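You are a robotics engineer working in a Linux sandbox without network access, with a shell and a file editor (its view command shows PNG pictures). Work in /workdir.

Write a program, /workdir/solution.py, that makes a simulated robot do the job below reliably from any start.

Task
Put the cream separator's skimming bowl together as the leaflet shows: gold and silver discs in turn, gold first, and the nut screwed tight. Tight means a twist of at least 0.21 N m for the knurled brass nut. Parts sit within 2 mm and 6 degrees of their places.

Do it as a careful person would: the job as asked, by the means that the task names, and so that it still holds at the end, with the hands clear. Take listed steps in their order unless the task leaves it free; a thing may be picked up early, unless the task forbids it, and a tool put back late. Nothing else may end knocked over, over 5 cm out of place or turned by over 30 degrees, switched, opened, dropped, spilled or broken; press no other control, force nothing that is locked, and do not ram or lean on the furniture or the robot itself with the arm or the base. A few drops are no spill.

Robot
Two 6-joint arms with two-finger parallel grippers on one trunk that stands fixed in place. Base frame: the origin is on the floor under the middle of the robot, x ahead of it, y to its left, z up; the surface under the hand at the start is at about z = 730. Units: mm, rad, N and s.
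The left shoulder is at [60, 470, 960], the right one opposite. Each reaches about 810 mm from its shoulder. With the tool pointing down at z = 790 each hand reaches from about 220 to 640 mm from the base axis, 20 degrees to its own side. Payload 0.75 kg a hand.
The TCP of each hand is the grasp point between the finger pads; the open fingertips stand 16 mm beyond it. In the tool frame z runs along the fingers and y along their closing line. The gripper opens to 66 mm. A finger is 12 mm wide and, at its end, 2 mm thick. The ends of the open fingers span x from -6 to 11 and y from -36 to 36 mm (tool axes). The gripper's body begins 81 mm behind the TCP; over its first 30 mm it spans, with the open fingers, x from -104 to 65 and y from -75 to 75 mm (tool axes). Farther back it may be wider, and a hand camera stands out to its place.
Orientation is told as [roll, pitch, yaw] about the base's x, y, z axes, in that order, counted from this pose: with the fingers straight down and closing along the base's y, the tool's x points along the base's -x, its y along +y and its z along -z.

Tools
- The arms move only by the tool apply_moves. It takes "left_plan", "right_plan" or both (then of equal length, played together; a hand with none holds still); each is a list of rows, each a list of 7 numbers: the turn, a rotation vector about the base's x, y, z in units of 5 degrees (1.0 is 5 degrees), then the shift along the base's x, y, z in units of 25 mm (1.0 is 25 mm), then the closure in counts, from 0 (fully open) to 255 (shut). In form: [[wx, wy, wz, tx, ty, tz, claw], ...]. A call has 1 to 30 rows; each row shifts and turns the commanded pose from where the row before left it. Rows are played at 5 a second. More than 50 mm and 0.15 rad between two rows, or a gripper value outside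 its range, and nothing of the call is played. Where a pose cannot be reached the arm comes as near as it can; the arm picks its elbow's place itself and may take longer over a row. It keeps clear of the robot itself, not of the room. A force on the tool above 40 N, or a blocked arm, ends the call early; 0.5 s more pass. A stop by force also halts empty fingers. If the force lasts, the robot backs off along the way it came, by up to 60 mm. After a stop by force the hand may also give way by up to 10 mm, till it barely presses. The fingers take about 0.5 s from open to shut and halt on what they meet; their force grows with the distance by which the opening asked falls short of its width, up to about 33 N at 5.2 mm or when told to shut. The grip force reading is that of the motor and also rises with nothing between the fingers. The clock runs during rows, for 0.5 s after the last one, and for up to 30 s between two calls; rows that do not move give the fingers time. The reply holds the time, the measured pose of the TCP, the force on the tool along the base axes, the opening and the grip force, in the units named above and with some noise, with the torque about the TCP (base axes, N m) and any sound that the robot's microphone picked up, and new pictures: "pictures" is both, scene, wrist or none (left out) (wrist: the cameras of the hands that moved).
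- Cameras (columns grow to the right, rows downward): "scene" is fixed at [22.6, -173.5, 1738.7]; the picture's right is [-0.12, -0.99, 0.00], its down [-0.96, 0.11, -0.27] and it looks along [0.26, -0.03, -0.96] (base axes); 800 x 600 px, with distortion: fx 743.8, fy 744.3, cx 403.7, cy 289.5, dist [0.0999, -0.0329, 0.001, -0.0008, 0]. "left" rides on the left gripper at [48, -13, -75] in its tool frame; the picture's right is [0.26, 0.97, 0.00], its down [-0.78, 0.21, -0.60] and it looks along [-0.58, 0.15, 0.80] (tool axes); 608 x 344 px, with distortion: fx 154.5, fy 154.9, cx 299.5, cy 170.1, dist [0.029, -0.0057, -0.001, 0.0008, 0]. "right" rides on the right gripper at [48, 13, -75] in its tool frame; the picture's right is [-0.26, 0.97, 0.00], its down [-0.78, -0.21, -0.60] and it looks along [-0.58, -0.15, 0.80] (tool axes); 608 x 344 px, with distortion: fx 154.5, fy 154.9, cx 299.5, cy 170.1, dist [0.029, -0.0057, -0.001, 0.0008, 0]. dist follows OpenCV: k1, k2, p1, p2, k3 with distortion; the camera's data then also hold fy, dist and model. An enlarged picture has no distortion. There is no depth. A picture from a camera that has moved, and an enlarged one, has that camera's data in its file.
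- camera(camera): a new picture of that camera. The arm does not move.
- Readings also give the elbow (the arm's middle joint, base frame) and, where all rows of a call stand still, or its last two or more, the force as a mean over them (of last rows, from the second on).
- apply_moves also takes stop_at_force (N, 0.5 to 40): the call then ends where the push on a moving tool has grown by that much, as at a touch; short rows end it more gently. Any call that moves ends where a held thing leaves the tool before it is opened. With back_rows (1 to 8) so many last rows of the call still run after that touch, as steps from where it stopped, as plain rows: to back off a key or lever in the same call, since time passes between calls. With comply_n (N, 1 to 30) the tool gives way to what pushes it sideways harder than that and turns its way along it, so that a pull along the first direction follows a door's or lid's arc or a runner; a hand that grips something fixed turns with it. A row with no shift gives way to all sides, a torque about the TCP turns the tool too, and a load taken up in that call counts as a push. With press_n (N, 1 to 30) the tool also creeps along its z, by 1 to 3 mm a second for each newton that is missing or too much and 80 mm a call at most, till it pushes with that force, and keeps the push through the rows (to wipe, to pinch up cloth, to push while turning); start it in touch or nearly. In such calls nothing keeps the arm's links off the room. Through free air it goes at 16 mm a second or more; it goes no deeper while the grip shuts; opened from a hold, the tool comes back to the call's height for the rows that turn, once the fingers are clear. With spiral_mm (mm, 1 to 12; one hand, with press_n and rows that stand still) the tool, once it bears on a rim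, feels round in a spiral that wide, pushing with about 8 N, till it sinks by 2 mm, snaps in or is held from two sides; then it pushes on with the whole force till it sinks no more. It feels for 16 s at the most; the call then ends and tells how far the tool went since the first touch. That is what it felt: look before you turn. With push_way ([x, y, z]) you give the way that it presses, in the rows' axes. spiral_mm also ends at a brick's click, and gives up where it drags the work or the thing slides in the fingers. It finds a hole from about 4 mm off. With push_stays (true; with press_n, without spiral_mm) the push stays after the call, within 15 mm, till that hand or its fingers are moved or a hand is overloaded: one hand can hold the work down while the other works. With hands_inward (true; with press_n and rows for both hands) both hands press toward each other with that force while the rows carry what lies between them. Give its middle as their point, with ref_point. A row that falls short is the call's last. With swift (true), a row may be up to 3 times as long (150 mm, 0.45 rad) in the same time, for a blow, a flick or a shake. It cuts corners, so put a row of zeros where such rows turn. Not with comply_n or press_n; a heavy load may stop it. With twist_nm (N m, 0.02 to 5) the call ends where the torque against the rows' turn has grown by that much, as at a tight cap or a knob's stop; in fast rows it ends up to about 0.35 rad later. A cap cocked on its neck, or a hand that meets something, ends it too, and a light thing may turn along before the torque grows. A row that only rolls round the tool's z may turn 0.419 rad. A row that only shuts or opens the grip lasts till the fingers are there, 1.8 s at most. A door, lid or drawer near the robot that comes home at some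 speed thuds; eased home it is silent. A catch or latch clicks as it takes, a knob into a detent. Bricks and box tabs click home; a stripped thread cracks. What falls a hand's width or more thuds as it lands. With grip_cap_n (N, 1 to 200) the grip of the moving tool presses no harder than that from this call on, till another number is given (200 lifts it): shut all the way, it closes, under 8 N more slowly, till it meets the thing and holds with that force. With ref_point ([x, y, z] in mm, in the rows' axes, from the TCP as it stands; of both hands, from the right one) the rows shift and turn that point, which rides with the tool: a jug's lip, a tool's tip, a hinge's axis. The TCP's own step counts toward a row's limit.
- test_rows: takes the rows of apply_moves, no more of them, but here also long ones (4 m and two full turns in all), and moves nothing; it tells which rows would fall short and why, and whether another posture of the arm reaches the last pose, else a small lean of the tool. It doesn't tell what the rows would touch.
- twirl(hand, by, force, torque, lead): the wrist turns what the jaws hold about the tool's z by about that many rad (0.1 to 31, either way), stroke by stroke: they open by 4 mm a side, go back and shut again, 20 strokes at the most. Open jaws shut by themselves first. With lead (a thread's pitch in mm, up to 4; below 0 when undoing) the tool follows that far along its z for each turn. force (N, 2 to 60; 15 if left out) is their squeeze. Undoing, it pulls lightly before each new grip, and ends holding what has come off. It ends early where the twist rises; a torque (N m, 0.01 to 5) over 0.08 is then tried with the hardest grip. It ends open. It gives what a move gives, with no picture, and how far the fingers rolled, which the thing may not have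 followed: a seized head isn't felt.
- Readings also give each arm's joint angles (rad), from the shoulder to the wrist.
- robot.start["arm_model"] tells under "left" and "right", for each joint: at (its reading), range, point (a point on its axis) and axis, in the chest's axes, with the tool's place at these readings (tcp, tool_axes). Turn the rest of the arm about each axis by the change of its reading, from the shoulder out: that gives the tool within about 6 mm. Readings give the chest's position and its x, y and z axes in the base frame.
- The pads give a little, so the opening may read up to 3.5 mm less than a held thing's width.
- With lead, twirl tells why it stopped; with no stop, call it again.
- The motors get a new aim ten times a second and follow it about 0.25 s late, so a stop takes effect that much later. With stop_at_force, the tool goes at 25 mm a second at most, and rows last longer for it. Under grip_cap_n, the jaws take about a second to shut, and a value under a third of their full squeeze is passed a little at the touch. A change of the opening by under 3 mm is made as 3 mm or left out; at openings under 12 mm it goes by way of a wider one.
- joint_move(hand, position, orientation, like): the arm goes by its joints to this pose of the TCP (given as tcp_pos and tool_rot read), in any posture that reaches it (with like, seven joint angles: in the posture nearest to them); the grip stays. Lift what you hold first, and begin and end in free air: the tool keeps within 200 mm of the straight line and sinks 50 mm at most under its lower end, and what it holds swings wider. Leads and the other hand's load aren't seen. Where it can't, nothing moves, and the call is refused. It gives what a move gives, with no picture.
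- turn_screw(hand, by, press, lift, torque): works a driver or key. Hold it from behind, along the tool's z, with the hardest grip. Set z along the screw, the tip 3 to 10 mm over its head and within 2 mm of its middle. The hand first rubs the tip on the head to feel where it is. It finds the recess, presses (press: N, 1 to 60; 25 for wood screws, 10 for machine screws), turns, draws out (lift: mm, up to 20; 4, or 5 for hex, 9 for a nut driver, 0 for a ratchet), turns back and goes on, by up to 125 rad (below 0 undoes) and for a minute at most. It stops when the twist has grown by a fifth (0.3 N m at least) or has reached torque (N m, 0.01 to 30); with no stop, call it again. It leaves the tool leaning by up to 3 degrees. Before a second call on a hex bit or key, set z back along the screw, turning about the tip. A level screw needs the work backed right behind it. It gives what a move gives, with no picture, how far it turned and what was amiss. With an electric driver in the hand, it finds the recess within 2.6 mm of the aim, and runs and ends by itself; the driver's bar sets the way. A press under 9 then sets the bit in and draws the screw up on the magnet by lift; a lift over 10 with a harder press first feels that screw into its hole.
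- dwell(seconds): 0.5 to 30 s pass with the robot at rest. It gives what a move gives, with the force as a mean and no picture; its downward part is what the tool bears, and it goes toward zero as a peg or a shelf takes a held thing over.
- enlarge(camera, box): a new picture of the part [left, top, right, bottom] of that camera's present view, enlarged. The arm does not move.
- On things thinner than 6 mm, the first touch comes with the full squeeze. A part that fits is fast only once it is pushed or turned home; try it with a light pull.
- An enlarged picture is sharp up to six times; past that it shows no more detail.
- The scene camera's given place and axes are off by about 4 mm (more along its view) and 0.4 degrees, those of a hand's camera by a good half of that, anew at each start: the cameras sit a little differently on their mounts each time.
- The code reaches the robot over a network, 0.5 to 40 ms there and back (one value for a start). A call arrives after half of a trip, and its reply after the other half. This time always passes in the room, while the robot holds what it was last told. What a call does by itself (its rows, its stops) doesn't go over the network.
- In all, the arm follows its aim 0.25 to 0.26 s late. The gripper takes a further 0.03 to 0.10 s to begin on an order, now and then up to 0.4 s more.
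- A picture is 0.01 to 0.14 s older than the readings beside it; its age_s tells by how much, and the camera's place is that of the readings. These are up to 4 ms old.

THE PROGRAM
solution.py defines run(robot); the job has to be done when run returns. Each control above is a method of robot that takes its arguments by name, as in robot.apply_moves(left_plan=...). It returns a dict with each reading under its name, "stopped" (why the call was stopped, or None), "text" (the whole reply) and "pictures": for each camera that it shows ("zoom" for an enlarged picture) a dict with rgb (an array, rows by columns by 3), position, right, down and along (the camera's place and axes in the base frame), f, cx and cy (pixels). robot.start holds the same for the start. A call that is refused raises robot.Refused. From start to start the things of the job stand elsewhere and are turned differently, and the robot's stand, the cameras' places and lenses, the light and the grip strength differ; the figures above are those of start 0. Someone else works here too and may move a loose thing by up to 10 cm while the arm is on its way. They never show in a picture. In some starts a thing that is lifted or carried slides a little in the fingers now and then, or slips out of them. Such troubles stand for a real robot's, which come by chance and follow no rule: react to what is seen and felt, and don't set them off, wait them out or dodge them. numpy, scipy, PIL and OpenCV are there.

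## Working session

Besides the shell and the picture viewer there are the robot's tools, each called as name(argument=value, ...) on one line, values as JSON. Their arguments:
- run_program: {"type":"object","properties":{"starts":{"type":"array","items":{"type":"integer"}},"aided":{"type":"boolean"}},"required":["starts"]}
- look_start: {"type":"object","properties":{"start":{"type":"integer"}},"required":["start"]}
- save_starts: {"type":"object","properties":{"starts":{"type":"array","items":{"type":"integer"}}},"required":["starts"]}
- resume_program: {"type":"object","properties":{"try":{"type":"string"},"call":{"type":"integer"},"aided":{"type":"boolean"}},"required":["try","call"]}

Start 0 reads:
t: 0.0
left_tcp_pos: [352.0, 6.4, 1010.5]
left_tool_rot: [0.014, 0.01, -0.006]
left_contact_force: [0.6, -0.2, 0.9]
left_moment: [0.07, 0.03, -0.03]
left_gripper_width: 66.0
left_gripper_force: 0.1
left_joint angles: [1.009, 0.934, 0.0, 0.229, 0.002, 1.998, 1.004]
left_elbow: [207.1, 236.0, 1090.9]
right_tcp_pos: [418.4, -412.1, 969.2]
right_tool_rot: [-0.002, 0.012, -0.003]
right_contact_force: [-0.1, -0.3, -0.7]
right_moment: [-0.02, 0.0, 0.0]
right_gripper_width: 66.0
right_gripper_force: 0.1
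right_joint angles: [0.161, 0.063, 0.0, 1.801, 0.0, 1.292, 0.162]
right_elbow: [137.1, -457.9, 1255.9]
chest position: [0.0, -0.1, 960.3]
chest axes: [[1.0, 0.0, 0.0], [0.0, 1.0, 0.0], [0.0, 0.0, 1.0]]
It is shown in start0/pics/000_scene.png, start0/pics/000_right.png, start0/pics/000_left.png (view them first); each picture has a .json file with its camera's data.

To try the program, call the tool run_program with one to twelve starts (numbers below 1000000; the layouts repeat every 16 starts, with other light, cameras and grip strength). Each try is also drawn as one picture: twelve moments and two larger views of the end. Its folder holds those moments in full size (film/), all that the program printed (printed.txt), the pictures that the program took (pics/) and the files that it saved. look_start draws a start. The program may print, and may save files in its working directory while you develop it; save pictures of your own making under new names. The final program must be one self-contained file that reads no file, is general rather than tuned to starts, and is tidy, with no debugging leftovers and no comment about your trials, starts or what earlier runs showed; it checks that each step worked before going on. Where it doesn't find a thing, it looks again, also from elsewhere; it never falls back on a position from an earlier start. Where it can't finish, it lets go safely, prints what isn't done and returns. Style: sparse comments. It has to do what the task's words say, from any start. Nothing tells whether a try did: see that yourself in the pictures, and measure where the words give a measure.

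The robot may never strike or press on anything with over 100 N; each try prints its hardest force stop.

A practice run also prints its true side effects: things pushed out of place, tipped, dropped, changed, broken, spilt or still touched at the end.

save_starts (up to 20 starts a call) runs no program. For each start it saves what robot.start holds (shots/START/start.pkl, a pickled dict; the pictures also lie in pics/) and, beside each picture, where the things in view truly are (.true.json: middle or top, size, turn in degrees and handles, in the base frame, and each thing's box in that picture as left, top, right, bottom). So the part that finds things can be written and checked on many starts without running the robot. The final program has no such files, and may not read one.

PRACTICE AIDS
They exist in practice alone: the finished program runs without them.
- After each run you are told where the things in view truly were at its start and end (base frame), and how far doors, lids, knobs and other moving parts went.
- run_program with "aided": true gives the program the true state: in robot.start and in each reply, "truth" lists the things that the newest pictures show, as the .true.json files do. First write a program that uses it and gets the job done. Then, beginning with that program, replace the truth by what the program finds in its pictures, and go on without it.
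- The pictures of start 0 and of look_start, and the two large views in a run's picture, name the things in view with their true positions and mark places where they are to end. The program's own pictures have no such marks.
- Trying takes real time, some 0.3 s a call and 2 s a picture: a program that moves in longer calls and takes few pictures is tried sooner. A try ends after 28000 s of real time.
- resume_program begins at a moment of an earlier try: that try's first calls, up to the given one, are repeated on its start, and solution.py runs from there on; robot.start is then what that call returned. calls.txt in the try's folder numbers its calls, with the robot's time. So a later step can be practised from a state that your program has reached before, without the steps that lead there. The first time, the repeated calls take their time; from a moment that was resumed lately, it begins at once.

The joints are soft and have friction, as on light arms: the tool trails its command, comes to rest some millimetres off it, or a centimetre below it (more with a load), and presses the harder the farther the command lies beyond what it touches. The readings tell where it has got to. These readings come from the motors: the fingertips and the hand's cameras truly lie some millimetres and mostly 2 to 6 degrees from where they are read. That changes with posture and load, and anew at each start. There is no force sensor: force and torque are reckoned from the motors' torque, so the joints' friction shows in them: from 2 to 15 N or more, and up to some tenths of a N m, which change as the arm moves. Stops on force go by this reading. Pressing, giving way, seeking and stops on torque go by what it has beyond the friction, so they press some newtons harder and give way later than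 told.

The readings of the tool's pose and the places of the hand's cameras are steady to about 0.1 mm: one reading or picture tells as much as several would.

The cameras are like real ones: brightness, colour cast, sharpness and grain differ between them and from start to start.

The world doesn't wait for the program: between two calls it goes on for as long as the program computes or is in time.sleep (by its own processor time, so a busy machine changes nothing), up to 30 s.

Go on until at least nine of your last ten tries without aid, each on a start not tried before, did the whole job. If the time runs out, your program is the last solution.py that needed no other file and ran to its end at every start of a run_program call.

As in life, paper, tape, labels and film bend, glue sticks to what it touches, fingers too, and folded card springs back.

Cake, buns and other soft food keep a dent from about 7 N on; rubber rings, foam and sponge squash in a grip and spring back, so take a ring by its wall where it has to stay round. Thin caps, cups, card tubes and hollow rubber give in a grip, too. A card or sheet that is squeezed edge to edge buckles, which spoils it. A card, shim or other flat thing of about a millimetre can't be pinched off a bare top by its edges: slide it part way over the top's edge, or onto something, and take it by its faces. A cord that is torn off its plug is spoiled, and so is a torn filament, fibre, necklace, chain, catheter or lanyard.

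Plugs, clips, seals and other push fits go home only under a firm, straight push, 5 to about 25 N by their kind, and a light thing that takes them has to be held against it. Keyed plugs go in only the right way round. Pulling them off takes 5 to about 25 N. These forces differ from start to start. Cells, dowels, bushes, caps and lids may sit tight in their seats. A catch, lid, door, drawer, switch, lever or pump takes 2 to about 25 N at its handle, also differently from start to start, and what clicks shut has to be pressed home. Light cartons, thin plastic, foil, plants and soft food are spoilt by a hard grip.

```bash
cd /workdir; ls -laR . | head -60; cat start0/pics/*.json; nproc; free -g; python3 --version; pip list 2>/dev/null | head -50
```

```text
.:
total 16
drwxr-xr-x  4 agent agent 4096 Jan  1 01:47 .
drwxr-xr-x 22 root  root  4096 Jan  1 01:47 ..
drwxr-xr-x  2 agent agent 4096 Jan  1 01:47 pics
drwxr-xr-x  3 agent agent 4096 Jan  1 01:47 start0

./pics:
total 8
drwxr-xr-x 2 agent agent 4096 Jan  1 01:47 .
drwxr-xr-x 4 agent agent 4096 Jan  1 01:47 ..

./start0:
total 12
drwxr-xr-x 3 agent agent 4096 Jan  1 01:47 .
drwxr-xr-x 4 agent agent 4096 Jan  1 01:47 ..
drwxr-xr-x 2 agent agent 4096 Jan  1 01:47 pics

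./start0/pics:
total 1224
drwxr-xr-x 2 agent agent   4096 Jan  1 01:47 .
drwxr-xr-x 3 agent agent   4096 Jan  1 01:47 ..
-rw-r--r-- 1 agent agent    270 Jan  1  1970 000_left.json
-rw-r--r-- 1 agent agent 301061 Jan  1  1970 000_left.png
-rw-r--r-- 1 agent agent    274 Jan  1  1970 000_right.json
-rw-r--r-- 1 agent agent 293253 Jan  1  1970 000_right.png
-rw-r--r-- 1 agent agent    275 Jan  1  1970 000_scene.json
-rw-r--r-- 1 agent agent 633934 Jan  1  1970 000_scene.png
{"position": [304.4, -6.5, 1084.9], "right": [-0.251, 0.9678, 0.019], "down": [0.7826, 0.1914, 0.5923], "along": [0.5696, 0.1635, -0.8055], "f": 154.5, "cx": 299.5, "cy": 170.1, "fy": 154.9, "dist": [0.029, -0.0057, -0.001, 0.0008, 0], "model": "radial", "age_s": 0.102}{"position": [372.2, -398.9, 1044.7], "right": [0.2592, 0.9658, -0.002], "down": [0.7822, -0.2087, 0.587], "along": [0.5664, -0.1538, -0.8096], "f": 154.5, "cx": 299.5, "cy": 170.1, "fy": 154.9, "dist": [0.029, -0.0057, -0.001, 0.0008, 0], "model": "radial", "age_s": 0.133}{"position": [22.6, -173.5, 1738.7], "right": [-0.1175, -0.9931, 0.0], "down": [-0.9575, 0.1133, -0.2654], "along": [0.2635, -0.0312, -0.9641], "f": 743.8, "cx": 403.7, "cy": 289.5, "fy": 744.3, "dist": [0.0999, -0.0329, 0.001, -0.0008, 0], "model": "radial", "age_s": 0.122}2
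               total        used        free      shared  buff/cache   available
Mem:               3           0           3           0           0           3
Swap:              0           0           0
Python 3.13.15
```

View /workdir/start0/pics/000_scene.png

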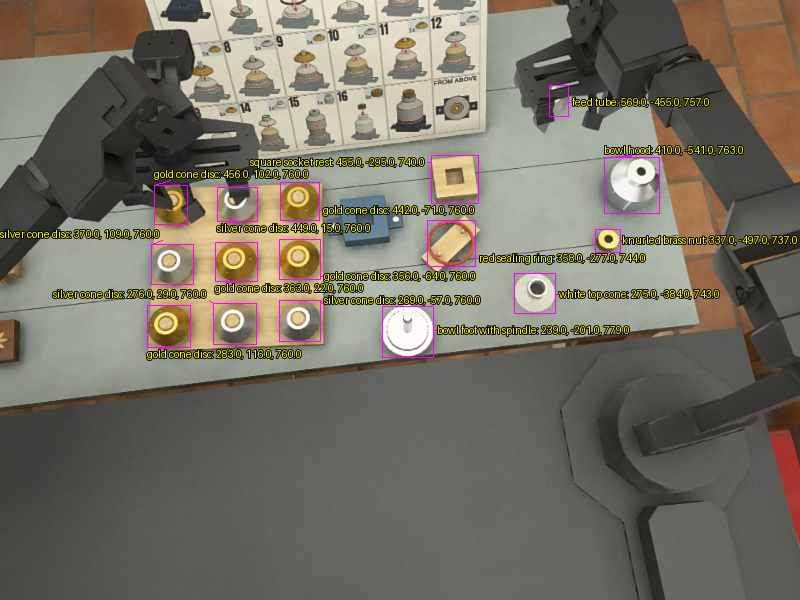

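View /workdir/start0/pics/000_right.png

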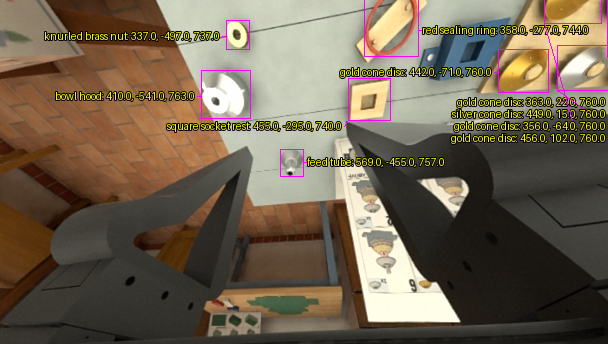

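View /workdir/start0/pics/000_left.png

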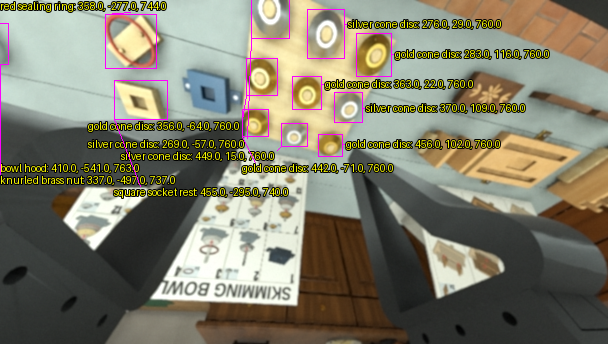

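save_starts(starts=[0,1,2,3,4,5,6,7,8,9,10,11,12,13,14,15])

```text
shots/0: start.pkl, pics/000_scene.true.json, pics/000_right.true.json, pics/000_left.true.json
shots/1: start.pkl, pics/000_scene.true.json, pics/000_right.true.json, pics/000_left.true.json
shots/2: start.pkl, pics/000_scene.true.json, pics/000_right.true.json, pics/000_left.true.json
shots/3: start.pkl, pics/000_scene.true.json, pics/000_right.true.json, pics/000_left.true.json
shots/4: start.pkl, pics/000_scene.true.json, pics/000_right.true.json, pics/000_left.true.json
shots/5: start.pkl, pics/000_scene.true.json, pics/000_right.true.json, pics/000_left.true.json
shots/6: start.pkl, pics/000_scene.true.json, pics/000_right.true.json, pics/000_left.true.json
shots/7: start.pkl, pics/000_scene.true.json, pics/000_right.true.json, pics/000_left.true.json
shots/8: start.pkl, pics/000_scene.true.json, pics/000_right.true.json, pics/000_left.true.json
shots/9: start.pkl, pics/000_scene.true.json, pics/000_right.true.json, pics/000_left.true.json
shots/10: start.pkl, pics/000_scene.true.json, pics/000_right.true.json, pics/000_left.true.json
shots/11: start.pkl, pics/000_scene.true.json, pics/000_right.true.json, pics/000_left.true.json
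shots/12: start.pkl, pics/000_scene.true.json, pics/000_right.true.json, pics/000_left.true.json
shots/13: start.pkl, pics/000_scene.true.json, pics/000_right.true.json, pics/000_left.true.json
shots/14: start.pkl, pics/000_scene.true.json, pics/000_right.true.json, pics/000_left.true.json
shots/15: start.pkl, pics/000_scene.true.json, pics/000_right.true.json, pics/000_left.true.json
```

```bash
cd /workdir; ls -R shots | head -40; cat shots/0/pics/*scene*.true.json; python3 -c "
import pickle
d=pickle.load(open('shots/0/start.pkl','rb'))
for k,v in d.items():
    if k!='pictures': print(k,v)
for k,v in d['pictures'].items(): print(k,{a:(b if a!='rgb' else b.shape) for a,b in v.items()})
"; python3 -c "
import numpy, scipy, cv2, PIL; print(numpy.__version__, scipy.__version__, cv2.__version__, PIL.__version__)
import matplotlib"
```

```text
shots:
0
1
10
11
12
13
14
15
2
3
4
5
6
7
8
9

shots/0:
pics
start.pkl

shots/0/pics:
000_left.json
000_left.png
000_left.true.json
000_right.json
000_right.png
000_right.true.json
000_scene.json
000_scene.png
000_scene.true.json

shots/1:
pics
start.pkl

shots/1/pics:
000_left.json
000_left.png
{"time_s": 0.0, "things": [{"name": "bowl foot with spindle", "centre": [239.0, -201.0, 779.0], "size": [70.0, 70.0, 99.0], "yaw": -111.0, "tilt": 0, "foot_top_z": [730.0, 829.0], "box": [382, 306, 433, 357]}, {"name": "red sealing ring", "centre": [358.0, -277.0, 744.0], "size": [68.0, 68.0, 4.0], "yaw": -52.0, "tilt": 0, "foot_top_z": [742.0, 746.0], "box": [427, 220, 475, 266]}, {"name": "feed tube", "centre": [569.0, -455.0, 757.0], "size": [56.0, 56.0, 55.0], "yaw": -35.0, "tilt": 0, "foot_top_z": [730.0, 785.0], "box": [549, 85, 568, 116]}, {"name": "gold cone disc", "centre": [363.0, 22.0, 760.0], "size": [56.0, 56.0, 14.0], "yaw": -95.0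, "tilt": 0, "foot_top_z": [752.0, 767.0], "box": [215, 242, 257, 281]}, {"name": "silver cone disc", "centre": [269.0, -57.0, 760.0], "size": [56.0, 56.0, 14.0], "yaw": -95.0, "tilt": 0, "foot_top_z": [752.0, 767.0], "box": [279, 300, 320, 341]}, {"name": "gold cone disc", "centre": [283.0, 116.0, 760.0], "size": [56.0, 56.0, 14.0], "yaw": -95.0, "tilt": 0, "foot_top_z": [752.0, 767.0], "box": [147, 305, 190, 347]}, {"name": "silver cone disc", "centre": [449.0, 15.0, 760.0], "size": [56.0, 56.0, 14.0], "yaw": -95.0, "tilt": 0, "foot_top_z": [752.0, 767.0], "box": [217, 187, 257, 221]}, {"name": "gold cone disc", "centre": [356.0, -64.0, 760.0], "size": [56.0, 56.0, 14.0], "yaw": -95.0, "tilt": 0, "foot_top_z": [752.0, 767.0], "box": [279, 239, 320, 279]}, {"name": "silver cone disc", "centre": [370.0, 109.0, 760.0], "size": [56.0, 56.0, 14.0], "yaw": -95.0, "tilt": 0, "foot_top_z": [752.0, 767.0], "box": [151, 244, 193, 284]}, {"name": "gold cone disc", "centre": [442.0, -71.0, 760.0], "size": [56.0, 56.0, 14.0], "yaw": -95.0, "tilt": 0, "foot_top_z": [752.0, 767.0], "box": [280, 182, 319, 220]}, {"name": "silver cone disc", "centre": [276.0, 29.0, 760.0], "size": [56.0, 56.0, 14.0], "yaw": -95.0, "tilt": 0, "foot_top_z": [752.0, 767.0], "box": [213, 303, 256, 344]}, {"name": "gold cone disc", "centre": [456.0, 102.0, 760.0], "size": [56.0, 56.0, 14.0], "yaw": -95.0, "tilt": 0, "foot_top_z": [752.0, 767.0], "box": [154, 185, 187, 224]}, {"name": "white top cone", "centre": [275.0, -384.0, 743.0], "size": [56.0, 56.0, 26.0], "yaw": -110.0, "tilt": 0, "foot_top_z": [730.0, 756.0], "box": [514, 273, 555, 313]}, {"name": "bowl hood", "centre": [410.0, -541.0, 763.0], "size": [67.0, 67.0, 67.0], "yaw": -90.0, "tilt": 0, "foot_top_z": [730.0, 797.0], "box": [604, 157, 659, 213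]}, {"name": "knurled brass nut", "centre": [337.0, -497.0, 737.0], "size": [30.0, 30.0, 14.0], "yaw": 161.0, "tilt": 0, "foot_top_z": [730.0, 744.0], "box": [595, 229, 620, 252]}, {"name": "square socket rest", "centre": [455.0, -295.0, 740.0], "size": [60.0, 60.0, 20.0], "yaw": -90.0, "tilt": 0, "foot_top_z": [730.0, 750.0], "box": [431, 155, 478, 203]}]}stopped None
text t: 0.0
left_tcp_pos: [352.0, 6.4, 1010.5]
left_tool_rot: [0.014, 0.01, -0.006]
left_contact_force: [0.6, -0.2, 0.9]
left_moment: [0.07, 0.03, -0.03]
left_gripper_width: 66.0
left_gripper_force: 0.1
left_joint angles: [1.009, 0.934, 0.0, 0.229, 0.002, 1.998, 1.004]
left_elbow: [207.1, 236.0, 1090.9]
right_tcp_pos: [418.4, -412.1, 969.2]
right_tool_rot: [-0.002, 0.012, -0.003]
right_contact_force: [-0.1, -0.3, -0.7]
right_moment: [-0.02, 0.0, 0.0]
right_gripper_width: 66.0
right_gripper_force: 0.1
right_joint angles: [0.161, 0.063, 0.0, 1.801, 0.0, 1.292, 0.162]
right_elbow: [137.1, -457.9, 1255.9]
chest position: [0.0, -0.1, 960.3]
chest axes: [[1.0, 0.0, 0.0], [0.0, 1.0, 0.0], [0.0, 0.0, 1.0]]
t 0.0
left_tcp_pos [352.0, 6.4, 1010.5]
left_tool_rot [0.014, 0.01, -0.006]
left_contact_force [0.6, -0.2, 0.9]
left_moment [0.07, 0.03, -0.03]
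left_gripper_width 66.0
left_gripper_force 0.1
left_joint angles [1.009, 0.934, 0.0, 0.229, 0.002, 1.998, 1.004]
left_elbow [207.1, 236.0, 1090.9]
right_tcp_pos [418.4, -412.1, 969.2]
right_tool_rot [-0.002, 0.012, -0.003]
right_contact_force [-0.1, -0.3, -0.7]
right_moment [-0.02, 0.0, 0.0]
right_gripper_width 66.0
right_gripper_force 0.1
right_joint angles [0.161, 0.063, 0.0, 1.801, 0.0, 1.292, 0.162]
right_elbow [137.1, -457.9, 1255.9]
chest position [0.0, -0.1, 960.3]
chest axes [[1.0, 0.0, 0.0], [0.0, 1.0, 0.0], [0.0, 0.0, 1.0]]
arm_model {'left': {'at': [1.00828, 0.93305, 0.0, 0.22811, 0.00105, 1.9984, 1.00287], 'range': [[-3.05433, 3.05433], [-1.81514, 1.22173], [0.0, 0.0], [0.03491, 3.10669], [-3.05433, 3.05433], [-1.8326, 2.19911], [-3.05433, 3.05433]], 'point': [[60.0, 470.0, -48.1], [60.0, 470.0, 0.0], [60.0, 470.0, 0.0], [207.5, 236.1, 130.7], [305.3, 80.9, 210.4], [354.2, 3.3, 250.2], [353.1, 4.9, 145.5]], 'axis': [[0.0, 0.0, -1.0], [0.8459, 0.5333, 0.0], [0.0, 0.0, 0.0], [0.8459, 0.5333, 0.0], [-0.4892, 0.776, -0.3982], [0.8462, 0.5329, -0.001], [0.0105, -0.0148, 0.9998]], 'slides': [False, False, False, False, False, False, False], 'tcp': [352.2, 6.3, 50.5], 'tool_axes': [[-0.9999, 0.005, 0.0098], [0.0052, 0.9999, 0.0148], [-0.0097, 0.0148, -0.9998]]}, 'right': {'at': [0.1597, 0.06318, 0.0, 1.80031, 0.00087, 1.29085, 0.16197], 'range': [[-3.05433, 3.05433], [-1.81514, 1.22173], [0.0, 0.0], [0.03491, 3.10669], [-3.05433, 3.05433], [-1.8326, 2.19911], [-3.05433, 3.05433]], 'point': [[60.0, -470.0, -48.0], [60.0, -470.0, 0.0], [60.0, -470.0, 0.0], [137.4, -457.5, 295.6], [326.4, -427.1, 237.9], [421.0, -411.8, 209.1], [419.6, -412.0, 104.3]], 'axis': [[0.0, 0.0, 1.0], [-0.1591, 0.9873, 0.0], [0.0, 0.0, 0.0], [-0.1591, 0.9873, 0.0], [0.9453, 0.1523, -0.2886],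 [-0.1589, 0.9873, 0.0008], [-0.0127, -0.0012, -0.9999]], 'slides': [False, False, False, False, False, False, False], 'tcp': [418.5, -412.1, 9.3], 'tool_axes': [[-0.9999, 0.0032, 0.0119], [0.0031, 1.0, -0.0013], [-0.0119, -0.0012, -0.9999]]}}
scene {'position': array([  22.6, -173.5, 1738.7]), 'right': array([-0.1175, -0.9931,  0.    ]), 'down': array([-0.9575,  0.1133, -0.2654]), 'along': array([ 0.2635, -0.0312, -0.9641]), 'f': 743.8, 'cx': 403.7, 'cy': 289.5, 'fy': 744.3, 'dist': array([ 0.0999, -0.0329,  0.001 , -0.0008,  0.    ]), 'model': 'radial', 'age_s': 0.122, 'rgb': (600, 800, 3)}
right {'position': array([ 372.2, -398.9, 1044.7]), 'right': array([ 0.2592,  0.9658, -0.002 ]), 'down': array([ 0.7822, -0.2087,  0.587 ]), 'along': array([ 0.5664, -0.1538, -0.8096]), 'f': 154.5, 'cx': 299.5, 'cy': 170.1, 'fy': 154.9, 'dist': array([ 0.029 , -0.0057, -0.001 ,  0.0008,  0.    ]), 'model': 'radial', 'age_s': 0.133, 'rgb': (344, 608, 3)}
left {'position': array([ 304.4,   -6.5, 1084.9]), 'right': array([-0.251 ,  0.9678,  0.019 ]), 'down': array([0.7826, 0.1914, 0.5923]), 'along': array([ 0.5696,  0.1635, -0.8055]), 'f': 154.5, 'cx': 299.5, 'cy': 170.1, 'fy': 154.9, 'dist': array([ 0.029 , -0.0057, -0.001 ,  0.0008,  0.    ]), 'model': 'radial', 'age_s': 0.102, 'rgb': (344, 608, 3)}
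2.3.5 1.16.1 4.12.0 12.3.0Traceback (most recent call last):
  File "<string>", line 3, in <module>
    import matplotlib
ModuleNotFoundError: No module named 'matplotlib'
```

```bash
cd /workdir; mkdir -p dev; cat > dev/mont.py <<'E'
import sys, cv2, numpy as np
def mont(files, cols, out, scale=1.0, crop=None):
    ims=[]
    for f in files:
        im=cv2.imread(f) if isinstance(f,str) else f
        if crop: im=im[crop[1]:crop[3],crop[0]:crop[2]]
        if scale!=1: im=cv2.resize(im,None,fx=scale,fy=scale,interpolation=cv2.INTER_AREA if scale<1 else cv2.INTER_CUBIC)
        ims.append(im)
    h=max(i.shape[0] for i in ims); w=max(i.shape[1] for i in ims)
    rows=(len(ims)+cols-1)//cols
    M=np.zeros((rows*h,cols*w,3),np.uint8)
    for k,i in enumerate(ims):
        M[k//cols*h:k//cols*h+i.shape[0],k%cols*w:k%cols*w+i.shape[1]]=i
    cv2.imwrite(out,M)
E
python3 -c "
import sys; sys.path.insert(0,'dev')
from mont import *
mont([f'shots/{i}/pics/000_scene.png' for i in range(8)],2,'dev/m0.png',1,(0,0,800,430))
mont([f'shots/{i}/pics/000_scene.png' for i in range(8,16)],2,'dev/m1.png',1,(0,0,800,430))
"
```

```text
(no output)
```

View /workdir/dev/m0.png

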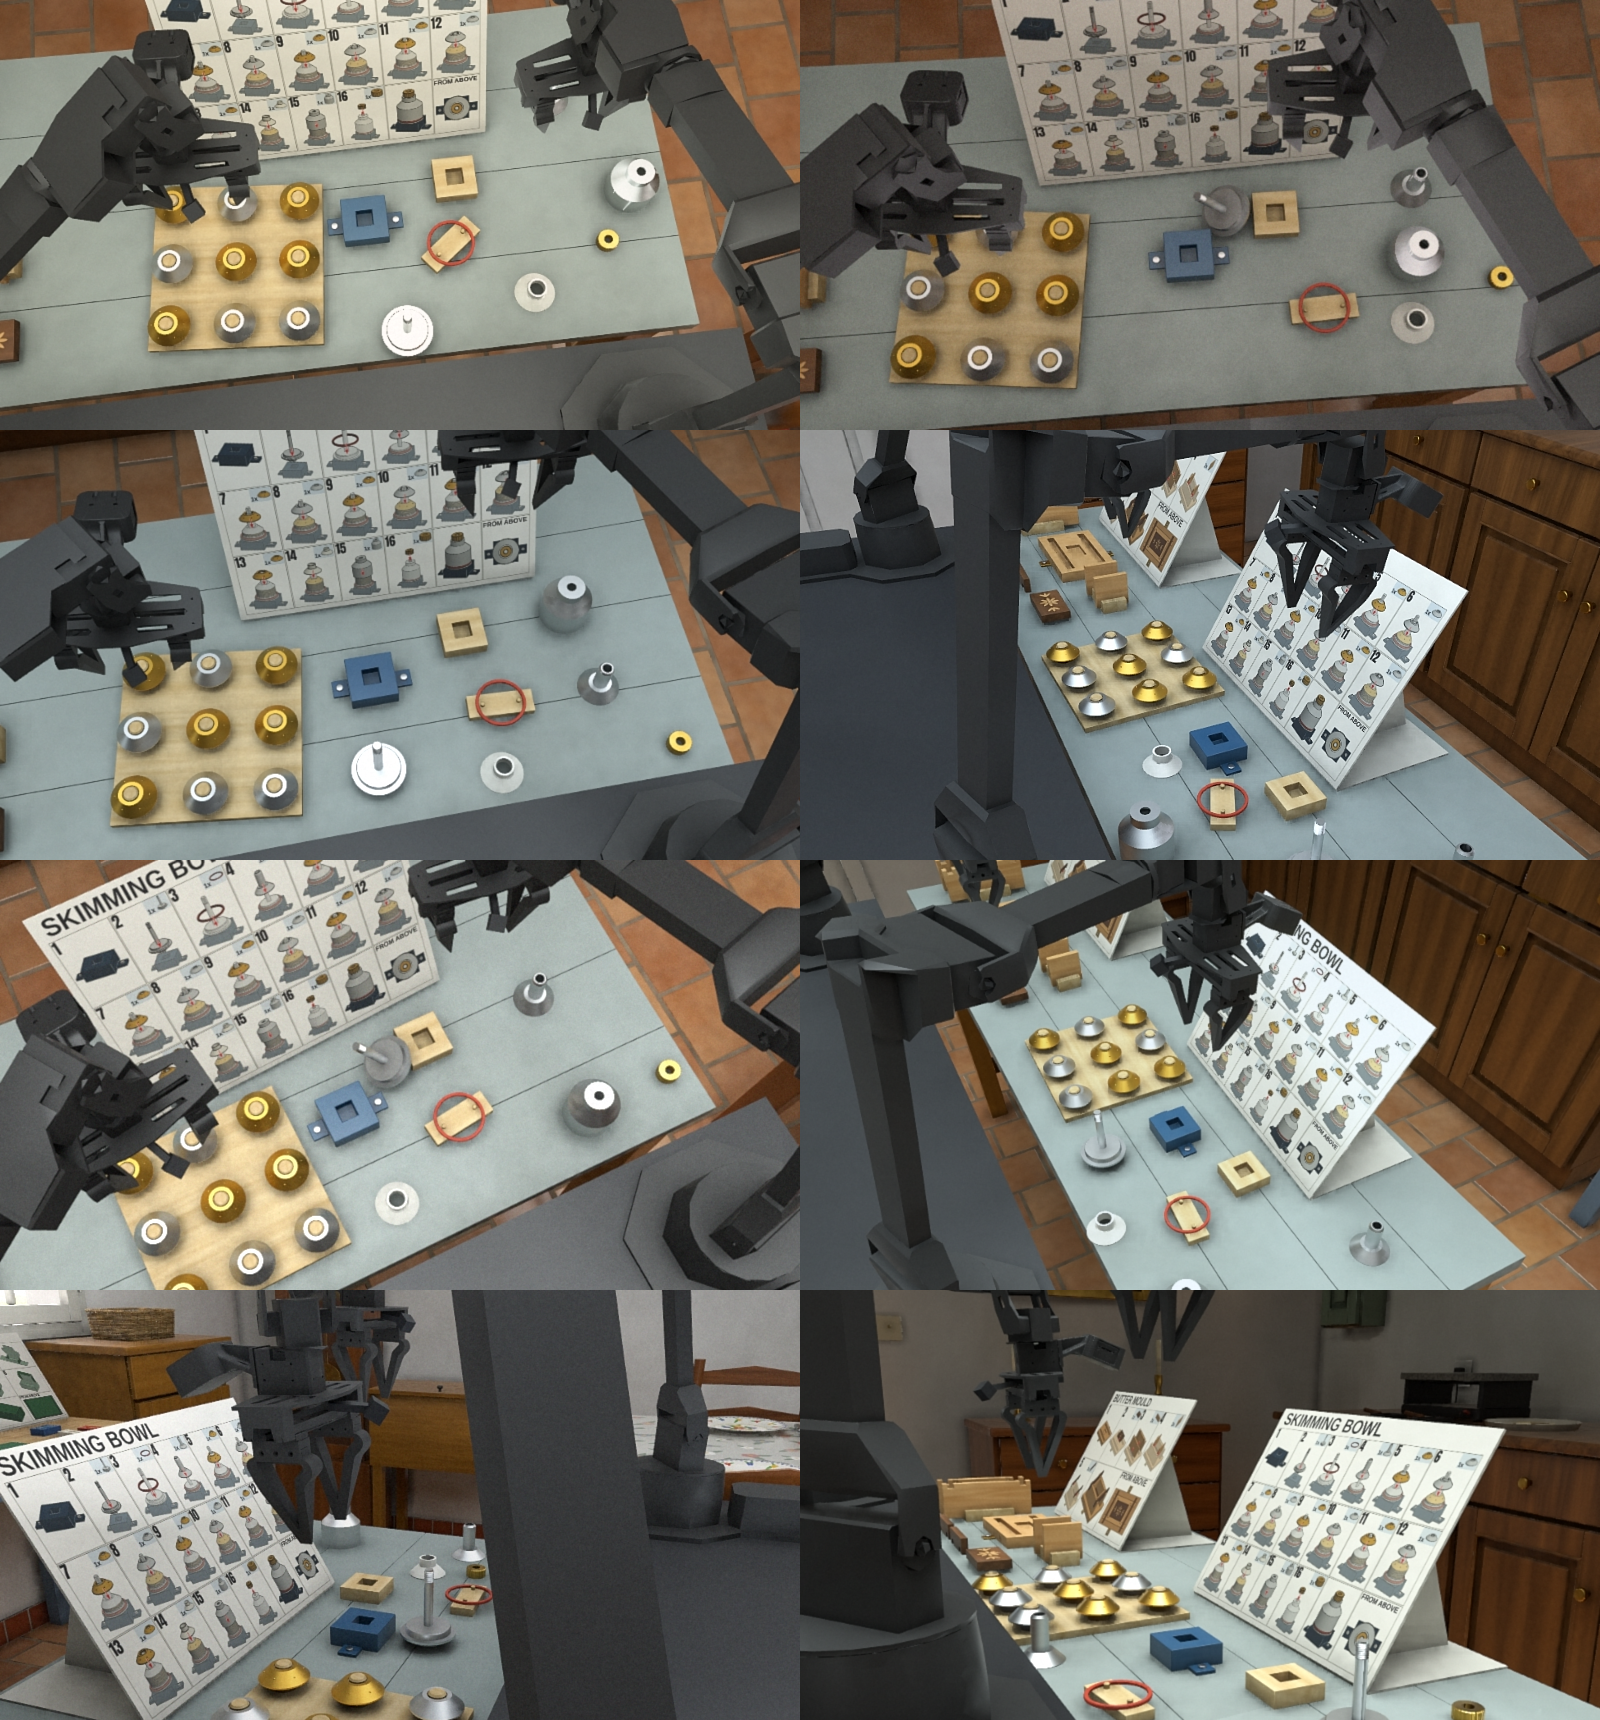

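View /workdir/dev/m1.png

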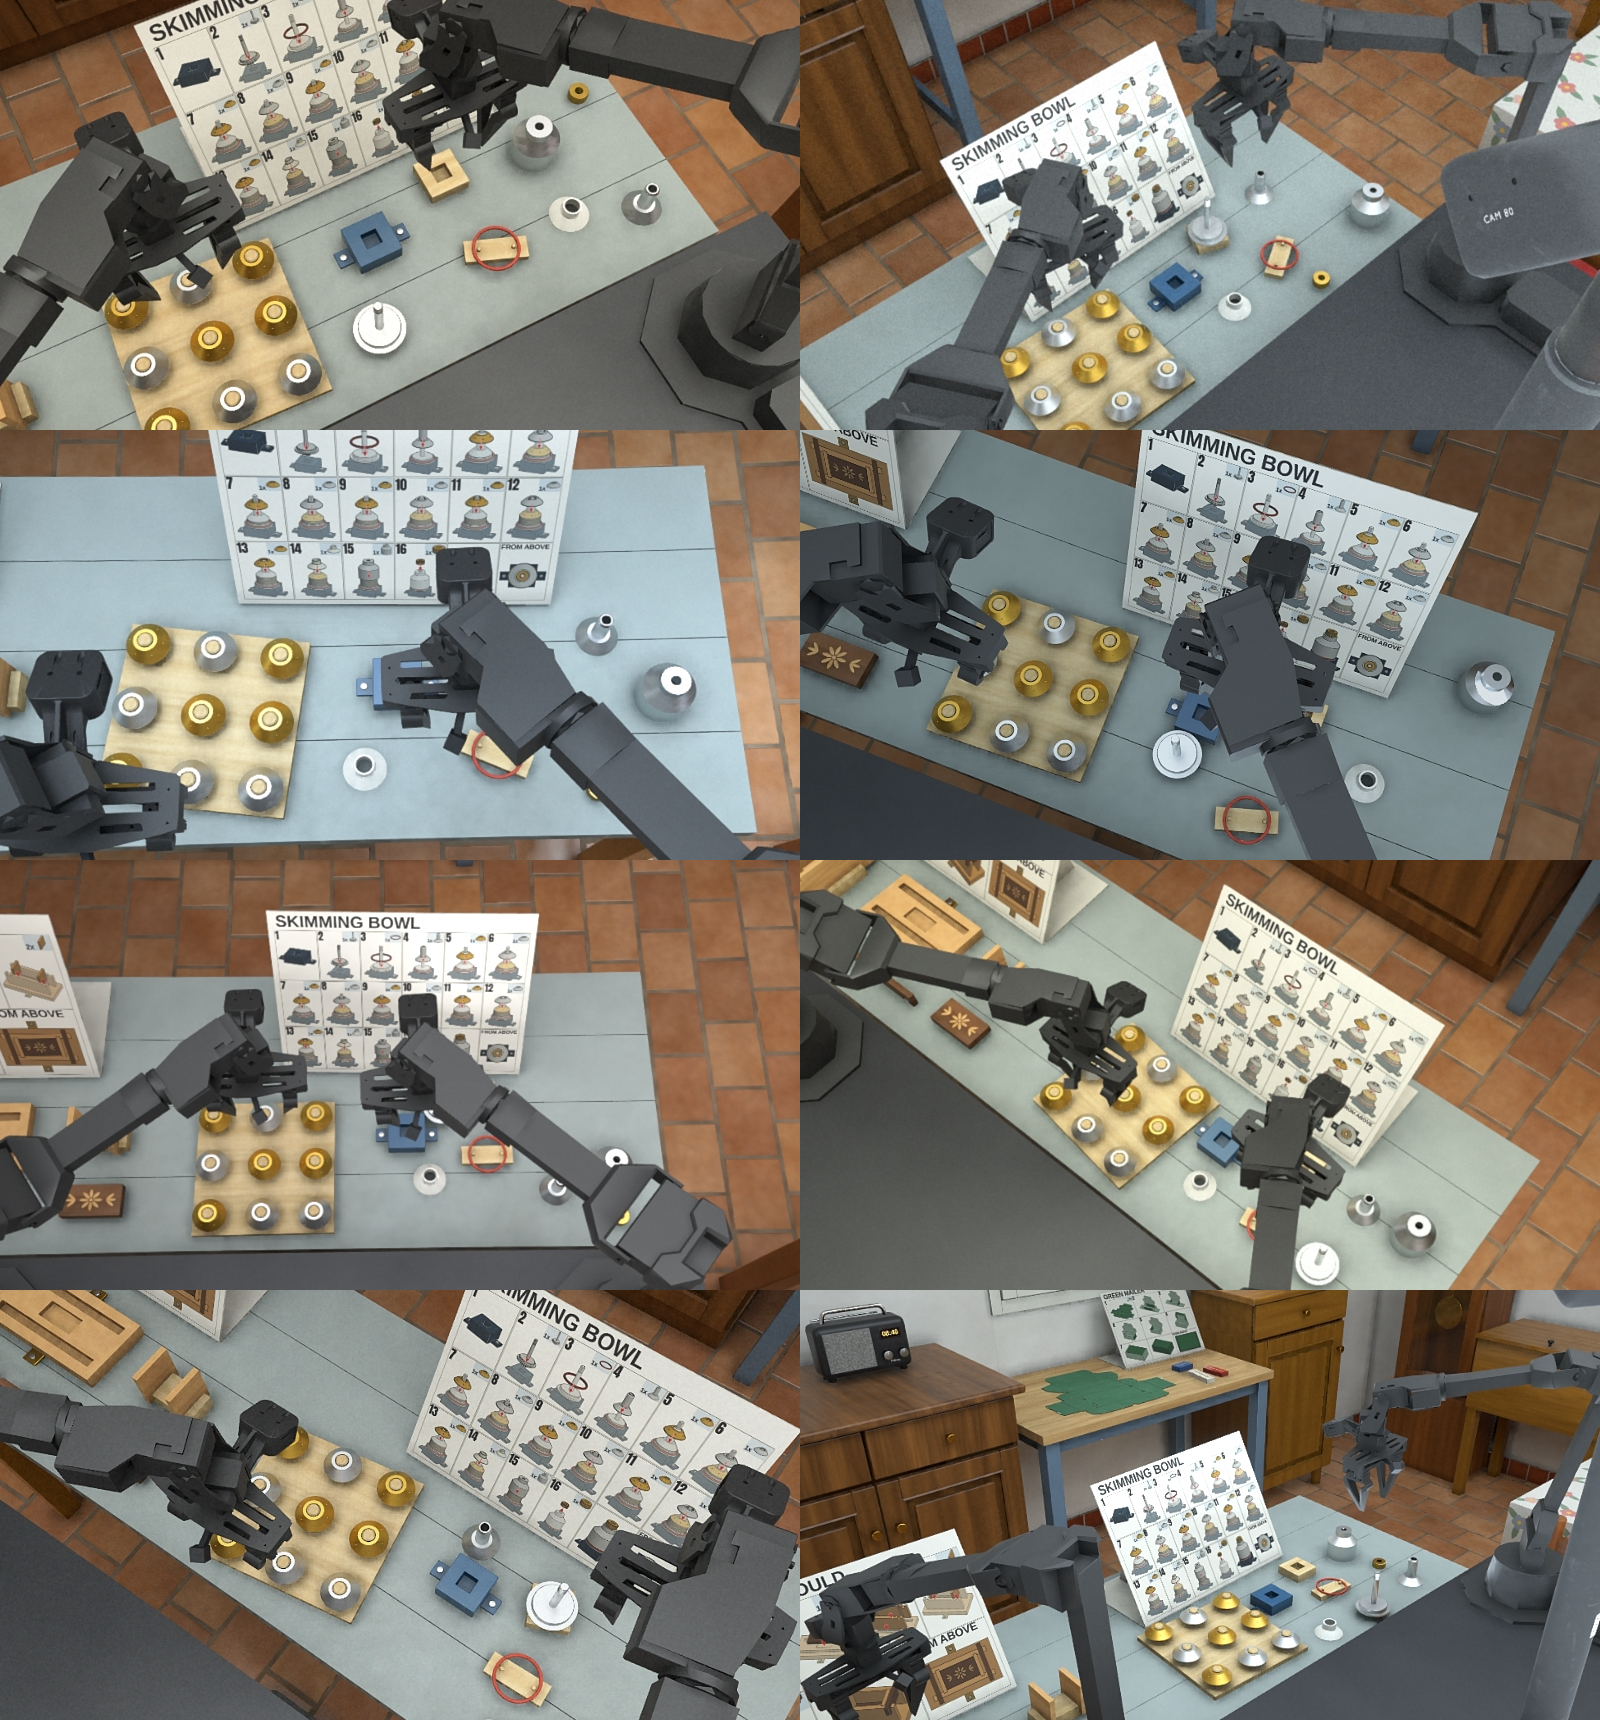

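```bash
cd /workdir; cat > dev/tab.py <<'E'
import json,pickle,numpy as np
for s in range(16):
    d=pickle.load(open(f'shots/{s}/start.pkl','rb'))
    T={}
    for c in ('scene','left','right'):
        for t in json.load(open(f'shots/{s}/pics/000_{c}.true.json'))['things']:
            T[(t['name'],tuple(t['centre']))]=t
    p=d['pictures']['scene']
    print(s,'cam',p['position'],p['f'],p['rgb'].shape,'L',d['left_tcp_pos'],'R',d['right_tcp_pos'],d['chest position'])
    print('   ',' | '.join(f"{k[0].split()[-1] if 'foot' not in k[0] else 'foot'} {int(k[1][0])},{int(k[1][1])},{int(t['foot_top_z'][0])} y{int(t['yaw'])}" for k,t in sorted(T.items()) if 'disc' not in k[0]))
    print('   ',' | '.join(f"{k[0][0]} {int(k[1][0])},{int(k[1][1])}" for k,t in sorted(T.items()) if 'disc' in k[0]), [t['yaw'] for k,t in T.items() if 'disc' in k[0]][:1])
E
python3 dev/tab.py
cat > solution.py <<'E'
import numpy as np, cv2
def run(robot):
    r=robot.start
    def z(box,n):
        r=robot.enlarge(camera='scene',box=box)
        p=r['pictures']['zoom']
        print({k:(v if k!='rgb' else v.shape) for k,v in p.items()})
        cv2.imwrite(n+'.png',p['rgb'][...,::-1])
    z([470,110,710,260],'a')
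    z([420,240,680,400],'b')
    z([250,300,610,480],'c')
E
```

```text
0 cam [  22.6 -173.5 1738.7] 743.8 (600, 800, 3) L [352.0, 6.4, 1010.5] R [418.4, -412.1, 969.2] [0.0, -0.1, 960.3]
    foot 239,-201,730 y-111 | hood 410,-541,730 y-90 | tube 569,-455,730 y-35 | nut 337,-497,730 y161 | ring 358,-277,742 y-52 | rest 455,-295,730 y-90 | cone 275,-384,730 y-110
    g 283,116 | g 356,-64 | g 363,22 | g 442,-71 | g 456,102 | s 269,-57 | s 276,29 | s 370,109 | s 449,15 [-95.0]
1 cam [  86.8 -154.4 1781.5] 811.9 (600, 800, 3) L [348.8, 50.8, 1021.8] R [424.7, -311.7, 1046.1] [0.2, 0.2, 960.0]
    foot 462,-198,718 y-83 | hood 381,-457,730 y2 | tube 481,-470,730 y-91 | nut 345,-567,730 y141 | board 372,100,730 y-97 | ring 321,-332,742 y-88 | cone 295,-446,730 y-7
    g 295,197 | g 362,14 | g 372,100 | g 448,4 | g 468,177 | s 275,24 | s 285,110 | s 382,187 | s 458,90 [-97.0]
2 cam [ -72.4 -108.2 1726. ] 811.9 (600, 800, 3) L [342.8, 80.9, 997.7] R [464.4, -328.1, 1009.6] [0.2, -0.0, 959.9]
    foot 278,-148,730 y150 | hood 464,-443,730 y-23 | tube 345,-460,730 y113 | nut 244,-537,730 y0 | board 371,59,730 y-98 | ring 340,-323,742 y-93 | cone 249,-304,730 y142
    g 296,156 | g 360,-28 | g 371,59 | g 446,-39 | g 469,134 | s 273,-16 | s 285,70 | s 382,145 | s 457,47 [-98.0]
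3 cam [  60.9 -887.  1370.9] 703.9 (600, 800, 3) L [347.2, 57.1, 1015.3] R [438.7, -312.5, 1026.4] [-0.2, 0.2, 959.9]
    foot 404,-425,730 y-156 | hood 244,-302,730 y-99 | tube 558,-488,730 y-34 | nut 469,-558,730 y-174 | board 354,83,730 y-88 | ring 362,-268,742 y-114 | cone 320,-156,730 y132
    g 264,166 | g 354,83 | g 358,-4 | g 438,173 | g 445,0 | s 268,79 | s 271,-8 | s 351,170 | s 441,87 [-88.0]
4 cam [  66.1  -77.9 1739.8] 811.9 (600, 800, 3) L [350.1, 37.2, 1032.6] R [450.1, -351.1, 986.6] [0.0, -0.0, 960.0]
    foot 449,-222,718 y-101 | hood 271,-446,730 y9 | tube 449,-462,730 y-107 | nut 274,-566,730 y13 | ring 337,-289,742 y-83 | rest 455,-295,730 y-90 | cone 272,-168,730 y-118
    g 276,112 | g 365,27 | g 367,-59 | g 450,117 | g 454,-57 | s 278,25 | s 280,-62 | s 363,114 | s 452,30 [-88.0]
5 cam [ 137.4 -886.3 1491.2] 651.1 (600, 800, 3) L [287.0, 24.8, 1060.9] R [442.8, -325.2, 1030.0] [-0.2, -0.0, 960.0]
    foot 333,-201,730 y132 | hood 318,-516,730 y164 | tube 593,-541,730 y-2 | nut 341,-600,730 y-99 | ring 391,-375,742 y-95 | rest 505,-345,730 y-90 | cone 281,-335,730 y-120
    g 345,103 | g 425,-74 | g 428,13 | g 512,-77 | g 519,97 | s 338,-71 | s 342,16 | s 432,100 | s 515,10 [-92.0]
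6 cam [  75.7  628.3 1151. ] 745.2 (600, 800, 3) L [341.7, 82.3, 970.4] R [446.9, -303.4, 1020.9] [0.1, -0.1, 960.2]
    foot 324,-176,730 y-73 | hood 585,-493,730 y97 | tube 360,-506,730 y-146 | nut 325,-423,730 y-136 | board 346,86,730 y-91 | ring 308,-314,742 y-89 | cone 399,-406,730 y94
    g 261,174 | g 345,-1 | g 346,86 | g 432,-2 | g 435,172 | s 258,0 | s 259,87 | s 348,173 | s 433,85 [-91.0]
7 cam [  35.4 -964.5 1058. ] 811.9 (600, 800, 3) L [287.1, 11.8, 946.0] R [337.9, -246.2, 1075.7] [0.1, 0.1, 960.0]
    foot 453,-421,730 y76 | hood 303,-504,730 y-161 | tube 254,-97,730 y171 | nut 584,-417,730 y54 | board 347,84,730 y-86 | ring 288,-257,742 y-82 | cone 283,-387,730 y-124
    g 255,166 | g 347,84 | g 353,-3 | g 429,177 | g 440,3 | s 261,79 | s 266,-8 | s 342,171 | s 434,90 [-86.0]
8 cam [ -40.1   20.2 1748.4] 811.9 (600, 800, 3) L [344.9, 73.1, 1011.6] R [365.8, -249.0, 982.9] [-0.0, 0.1, 960.0]
    foot 287,-113,730 y8 | hood 433,-435,730 y43 | tube 284,-525,730 y-146 | nut 486,-543,730 y-33 | rest 319,-308,730 y-111 | ring 319,-308,742 y-111 | cone 322,-429,730 y-115
    g 287,179 | g 363,1 | g 368,87 | g 450,-5 | g 460,169 | s 276,6 | s 281,93 | s 373,174 | s 455,82 [-93.0]
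9 cam [-248.6  366.5 1844.9] 811.9 (600, 800, 3) L [346.3, 63.2, 993.8] R [338.0, -245.5, 1057.5] [0.0, 0.2, 959.9]
    foot 454,-280,738 y-110 | hood 296,-534,730 y120 | tube 470,-427,730 y-167 | nut 249,-357,730 y79 | board 371,48,730 y-93 | ring 333,-341,742 y-60 | cone 311,-210,730 y148
    g 288,140 | g 367,-38 | g 371,48 | g 453,-43 | g 462,131 | s 280,-34 | s 284,53 | s 375,135 | s 458,44 [-93.0]
10 cam [ 161.2 -157.5 1748.9] 811.9 (600, 800, 3) L [276.3, 82.9, 1060.6] R [385.4, -220.3, 991.8] [-0.0, 0.1, 959.9]
    foot 553,-266,738 y-113 | hood 483,-502,730 y-104 | tube 570,-428,730 y3 | nut 361,-410,730 y177 | rest 409,-286,730 y-114 | ring 409,-286,742 y-114 | cone 395,-116,730 y-29
    g 391,184 | g 454,0 | g 465,87 | g 540,-11 | g 563,161 | s 368,12 | s 379,98 | s 477,173 | s 552,75 [-98.0]
11 cam [ 111.8 -274.6 1768.4] 742.1 (600, 800, 3) L [280.0, 68.0, 1048.7] R [345.0, -234.4, 1064.6] [-0.1, -0.0, 960.0]
    foot 338,-148,730 y-117 | hood 591,-523,730 y65 | tube 276,-435,730 y-10 | nut 257,-529,730 y44 | board 365,88,730 y-88 | ring 287,-273,742 y-73 | cone 400,-410,730 y-38
    g 274,171 | g 365,88 | g 368,1 | g 448,178 | g 455,5 | s 278,85 | s 281,-2 | s 361,175 | s 452,92 [-88.0]
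12 cam [ -88.  -151.2 2073.3] 811.9 (600, 800, 3) L [349.3, 46.6, 1014.1] R [304.0, -180.1, 1073.7] [-0.1, 0.0, 959.9]
    foot 455,-219,726 y-175 | hood 334,-504,730 y-173 | tube 303,-413,730 y-156 | nut 253,-515,730 y0 | board 348,83,730 y-90 | ring 364,-298,742 y-89 | cone 324,-199,730 y101
    g 260,169 | g 348,-4 | g 348,83 | g 434,170 | g 435,-4 | s 261,-5 | s 261,82 | s 347,170 | s 435,83 [-90.0]
13 cam [ -68.8 -513.9 2016.2] 811.9 (600, 800, 3) L [286.8, -6.3, 944.8] R [315.4, -330.4, 991.5] [0.0, 0.0, 959.9]
    foot 331,-415,730 y92 | hood 467,-506,730 y-175 | tube 461,-420,730 y10 | nut 250,-491,730 y-3 | board 361,25,730 y-98 | ring 332,-313,742 y-80 | cone 322,-178,730 y-84
    g 287,122 | g 350,-62 | g 361,25 | g 436,-73 | g 459,99 | s 263,-50 | s 275,36 | s 373,111 | s 448,13 [-98.0]
14 cam [ 132.5 -326.6 1726.5] 738.1 (600, 800, 3) L [287.4, 7.9, 945.2] R [410.4, -412.6, 1066.6] [-0.1, 0.2, 959.9]
    foot 493,-324,738 y-67 | hood 325,-456,730 y-60 | tube 526,-190,730 y-157 | nut 527,-514,730 y-119 | board 416,25,730 y-81 | ring 384,-338,742 y-88 | cone 296,-353,730 y-12
    g 317,98 | g 416,25 | g 430,-61 | g 489,125 | g 516,-47 | s 331,12 | s 344,-74 | s 403,111 | s 502,39 [-81.0]
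15 cam [-508.7  857.7 1672.7] 811.9 (600, 800, 3) L [395.0, 603.3, 935.7] R [314.7, -320.8, 995.7] [-0.0, 0.1, 960.0]
    foot 295,-344,730 y-141 | hood 494,-484,730 y30 | bar 320,608,730 y0 | tube 320,-509,730 y163 | nut 404,-507,730 y160 | ring 404,-343,742 y-97 | cone 308,-222,730 y-108
    g 334,57 | g 415,-120 | g 418,-33 | g 502,-124 | g 508,50 | s 328,-117 | s 331,-30 | s 421,54 | s 505,-37 [-92.0]
```

run_program(starts=[7], aided=true)

```text
start 7: the program ran to its end; ended at 0 s after 3 calls; force stops 0; side effects: none; picture: runs/002_start7/film.png
truly, at the start (base frame, mm): bowl foot with spindle middle [453.0, -421.0, 779.0], turned 76.0 degrees; red sealing ring middle [288.0, -257.0, 744.0], turned -82.0 degrees; feed tube middle [254.0, -97.0, 757.0], turned 171.0 degrees; gold cone disc middle [347.0, 84.0, 760.0], turned -86.0 degrees; silver cone disc middle [266.0, -8.0, 760.0], turned -86.0 degrees; gold cone disc middle [255.0, 166.0, 760.0], turned -86.0 degrees; silver cone disc middle [434.0, 90.0, 760.0], turned -86.0 degrees; gold cone disc middle [353.0, -3.0, 760.0], turned -86.0 degrees; silver cone disc middle [342.0, 171.0, 760.0], turned -86.0 degrees; gold cone disc middle [440.0, 3.0, 760.0], turned -86.0 degrees; silver cone disc middle [261.0, 79.0, 760.0], turned -86.0 degrees; gold cone disc middle [429.0, 177.0, 760.0], turned -86.0 degrees; white top cone middle [283.0, -387.0, 743.0], turned -124.0 degrees; bowl hood middle [303.0, -504.0, 763.0], turned -161.0 degrees; knurled brass nut middle [584.0, -417.0, 737.0], turned 54.0 degrees; pegged draining board middle [347.0, 84.0, 750.0], turned -86.0 degrees
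truly, at the end (base frame, mm): bowl foot with spindle middle [453.0, -421.0, 779.0], turned 76.0 degrees; red sealing ring middle [288.0, -257.0, 744.0], turned -82.0 degrees; feed tube middle [254.0, -97.0, 757.0], turned 171.0 degrees; gold cone disc middle [347.0, 84.0, 760.0], turned -86.0 degrees; silver cone disc middle [266.0, -8.0, 760.0], turned -86.0 degrees; gold cone disc middle [255.0, 166.0, 760.0], turned -86.0 degrees; silver cone disc middle [434.0, 90.0, 760.0], turned -86.0 degrees; gold cone disc middle [353.0, -3.0, 760.0], turned -86.0 degrees; silver cone disc middle [342.0, 171.0, 760.0], turned -86.0 degrees; gold cone disc middle [440.0, 3.0, 760.0], turned -86.0 degrees; silver cone disc middle [261.0, 79.0, 760.0], turned -86.0 degrees; gold cone disc middle [429.0, 177.0, 760.0], turned -86.0 degrees; white top cone middle [283.0, -387.0, 743.0], turned -124.0 degrees; bowl hood middle [303.0, -504.0, 763.0], turned -161.0 degrees; knurled brass nut middle [584.0, -417.0, 737.0], turned 54.0 degrees; pegged draining board middle [347.0, 84.0, 750.0], turned -86.0 degrees
{'position': array([  35.4, -964.5, 1058. ]), 'right': array([ 0.8991, -0.4378,  0.    ]), 'down': array([-0.1085, -0.2228, -0.9688]), 'along': array([ 0.4241,  0.871 , -0.2478]), 'f': 2745.8, 'cx': -223.5, 'cy': 652.1, 'age_s': 0.018, 'rgb': (602, 800, 3)}
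{'position': array([  35.4, -964.5, 1058. ]), 'right': array([ 0.8991, -0.4378,  0.    ]), 'down': array([-0.1085, -0.2228, -0.9688]), 'along': array([ 0.4241,  0.871 , -0.2478]), 'f': 2525.1, 'cx': -50.7, 'cy': 206.3, 'age_s': 0.032, 'rgb': (602, 800, 3)}
{'position': array([  35.4, -964.5, 1058. ]), 'right': array([ 0.8991, -0.4378,  0.    ]), 'down': array([-0.1085, -0.2228, -0.9688]), 'along': array([ 0.4241,  0.871 , -0.2478]), 'f': 1813.0, 'cx': 341.7, 'cy': 77.8, 'age_s': 0.045, 'rgb': (602, 800, 3)}
```

```bash
cd /workdir; ls -R runs; cat runs/*/calls.txt; python3 -c "
import sys; sys.path.insert(0,'dev')
from mont import *
mont([f'runs/002_start7/{c}.png' for c in 'abc'],2,'dev/m0.png')"
```

```text
runs:
002_start7

runs/002_start7:
a.png
b.png
c.png
calls.txt
film
film.png
pics
printed.txt
solution.py

runs/002_start7/film:
00_0s.png
01_0s.png
02_0s.png
03_0s.png
04_0s.png
05_0s.png
06_0s.png
07_0s.png
08_0s.png
09_0s.png
10_0s.png
11_0s.png

runs/002_start7/pics:
000_left.json
000_left.png
000_right.json
000_right.png
000_scene.json
000_scene.png
001_zoom.json
001_zoom.png
002_zoom.json
002_zoom.png
003_zoom.json
003_zoom.png
1 0.1 s enlarge
2 0.1 s enlarge
3 0.2 s enlarge
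```

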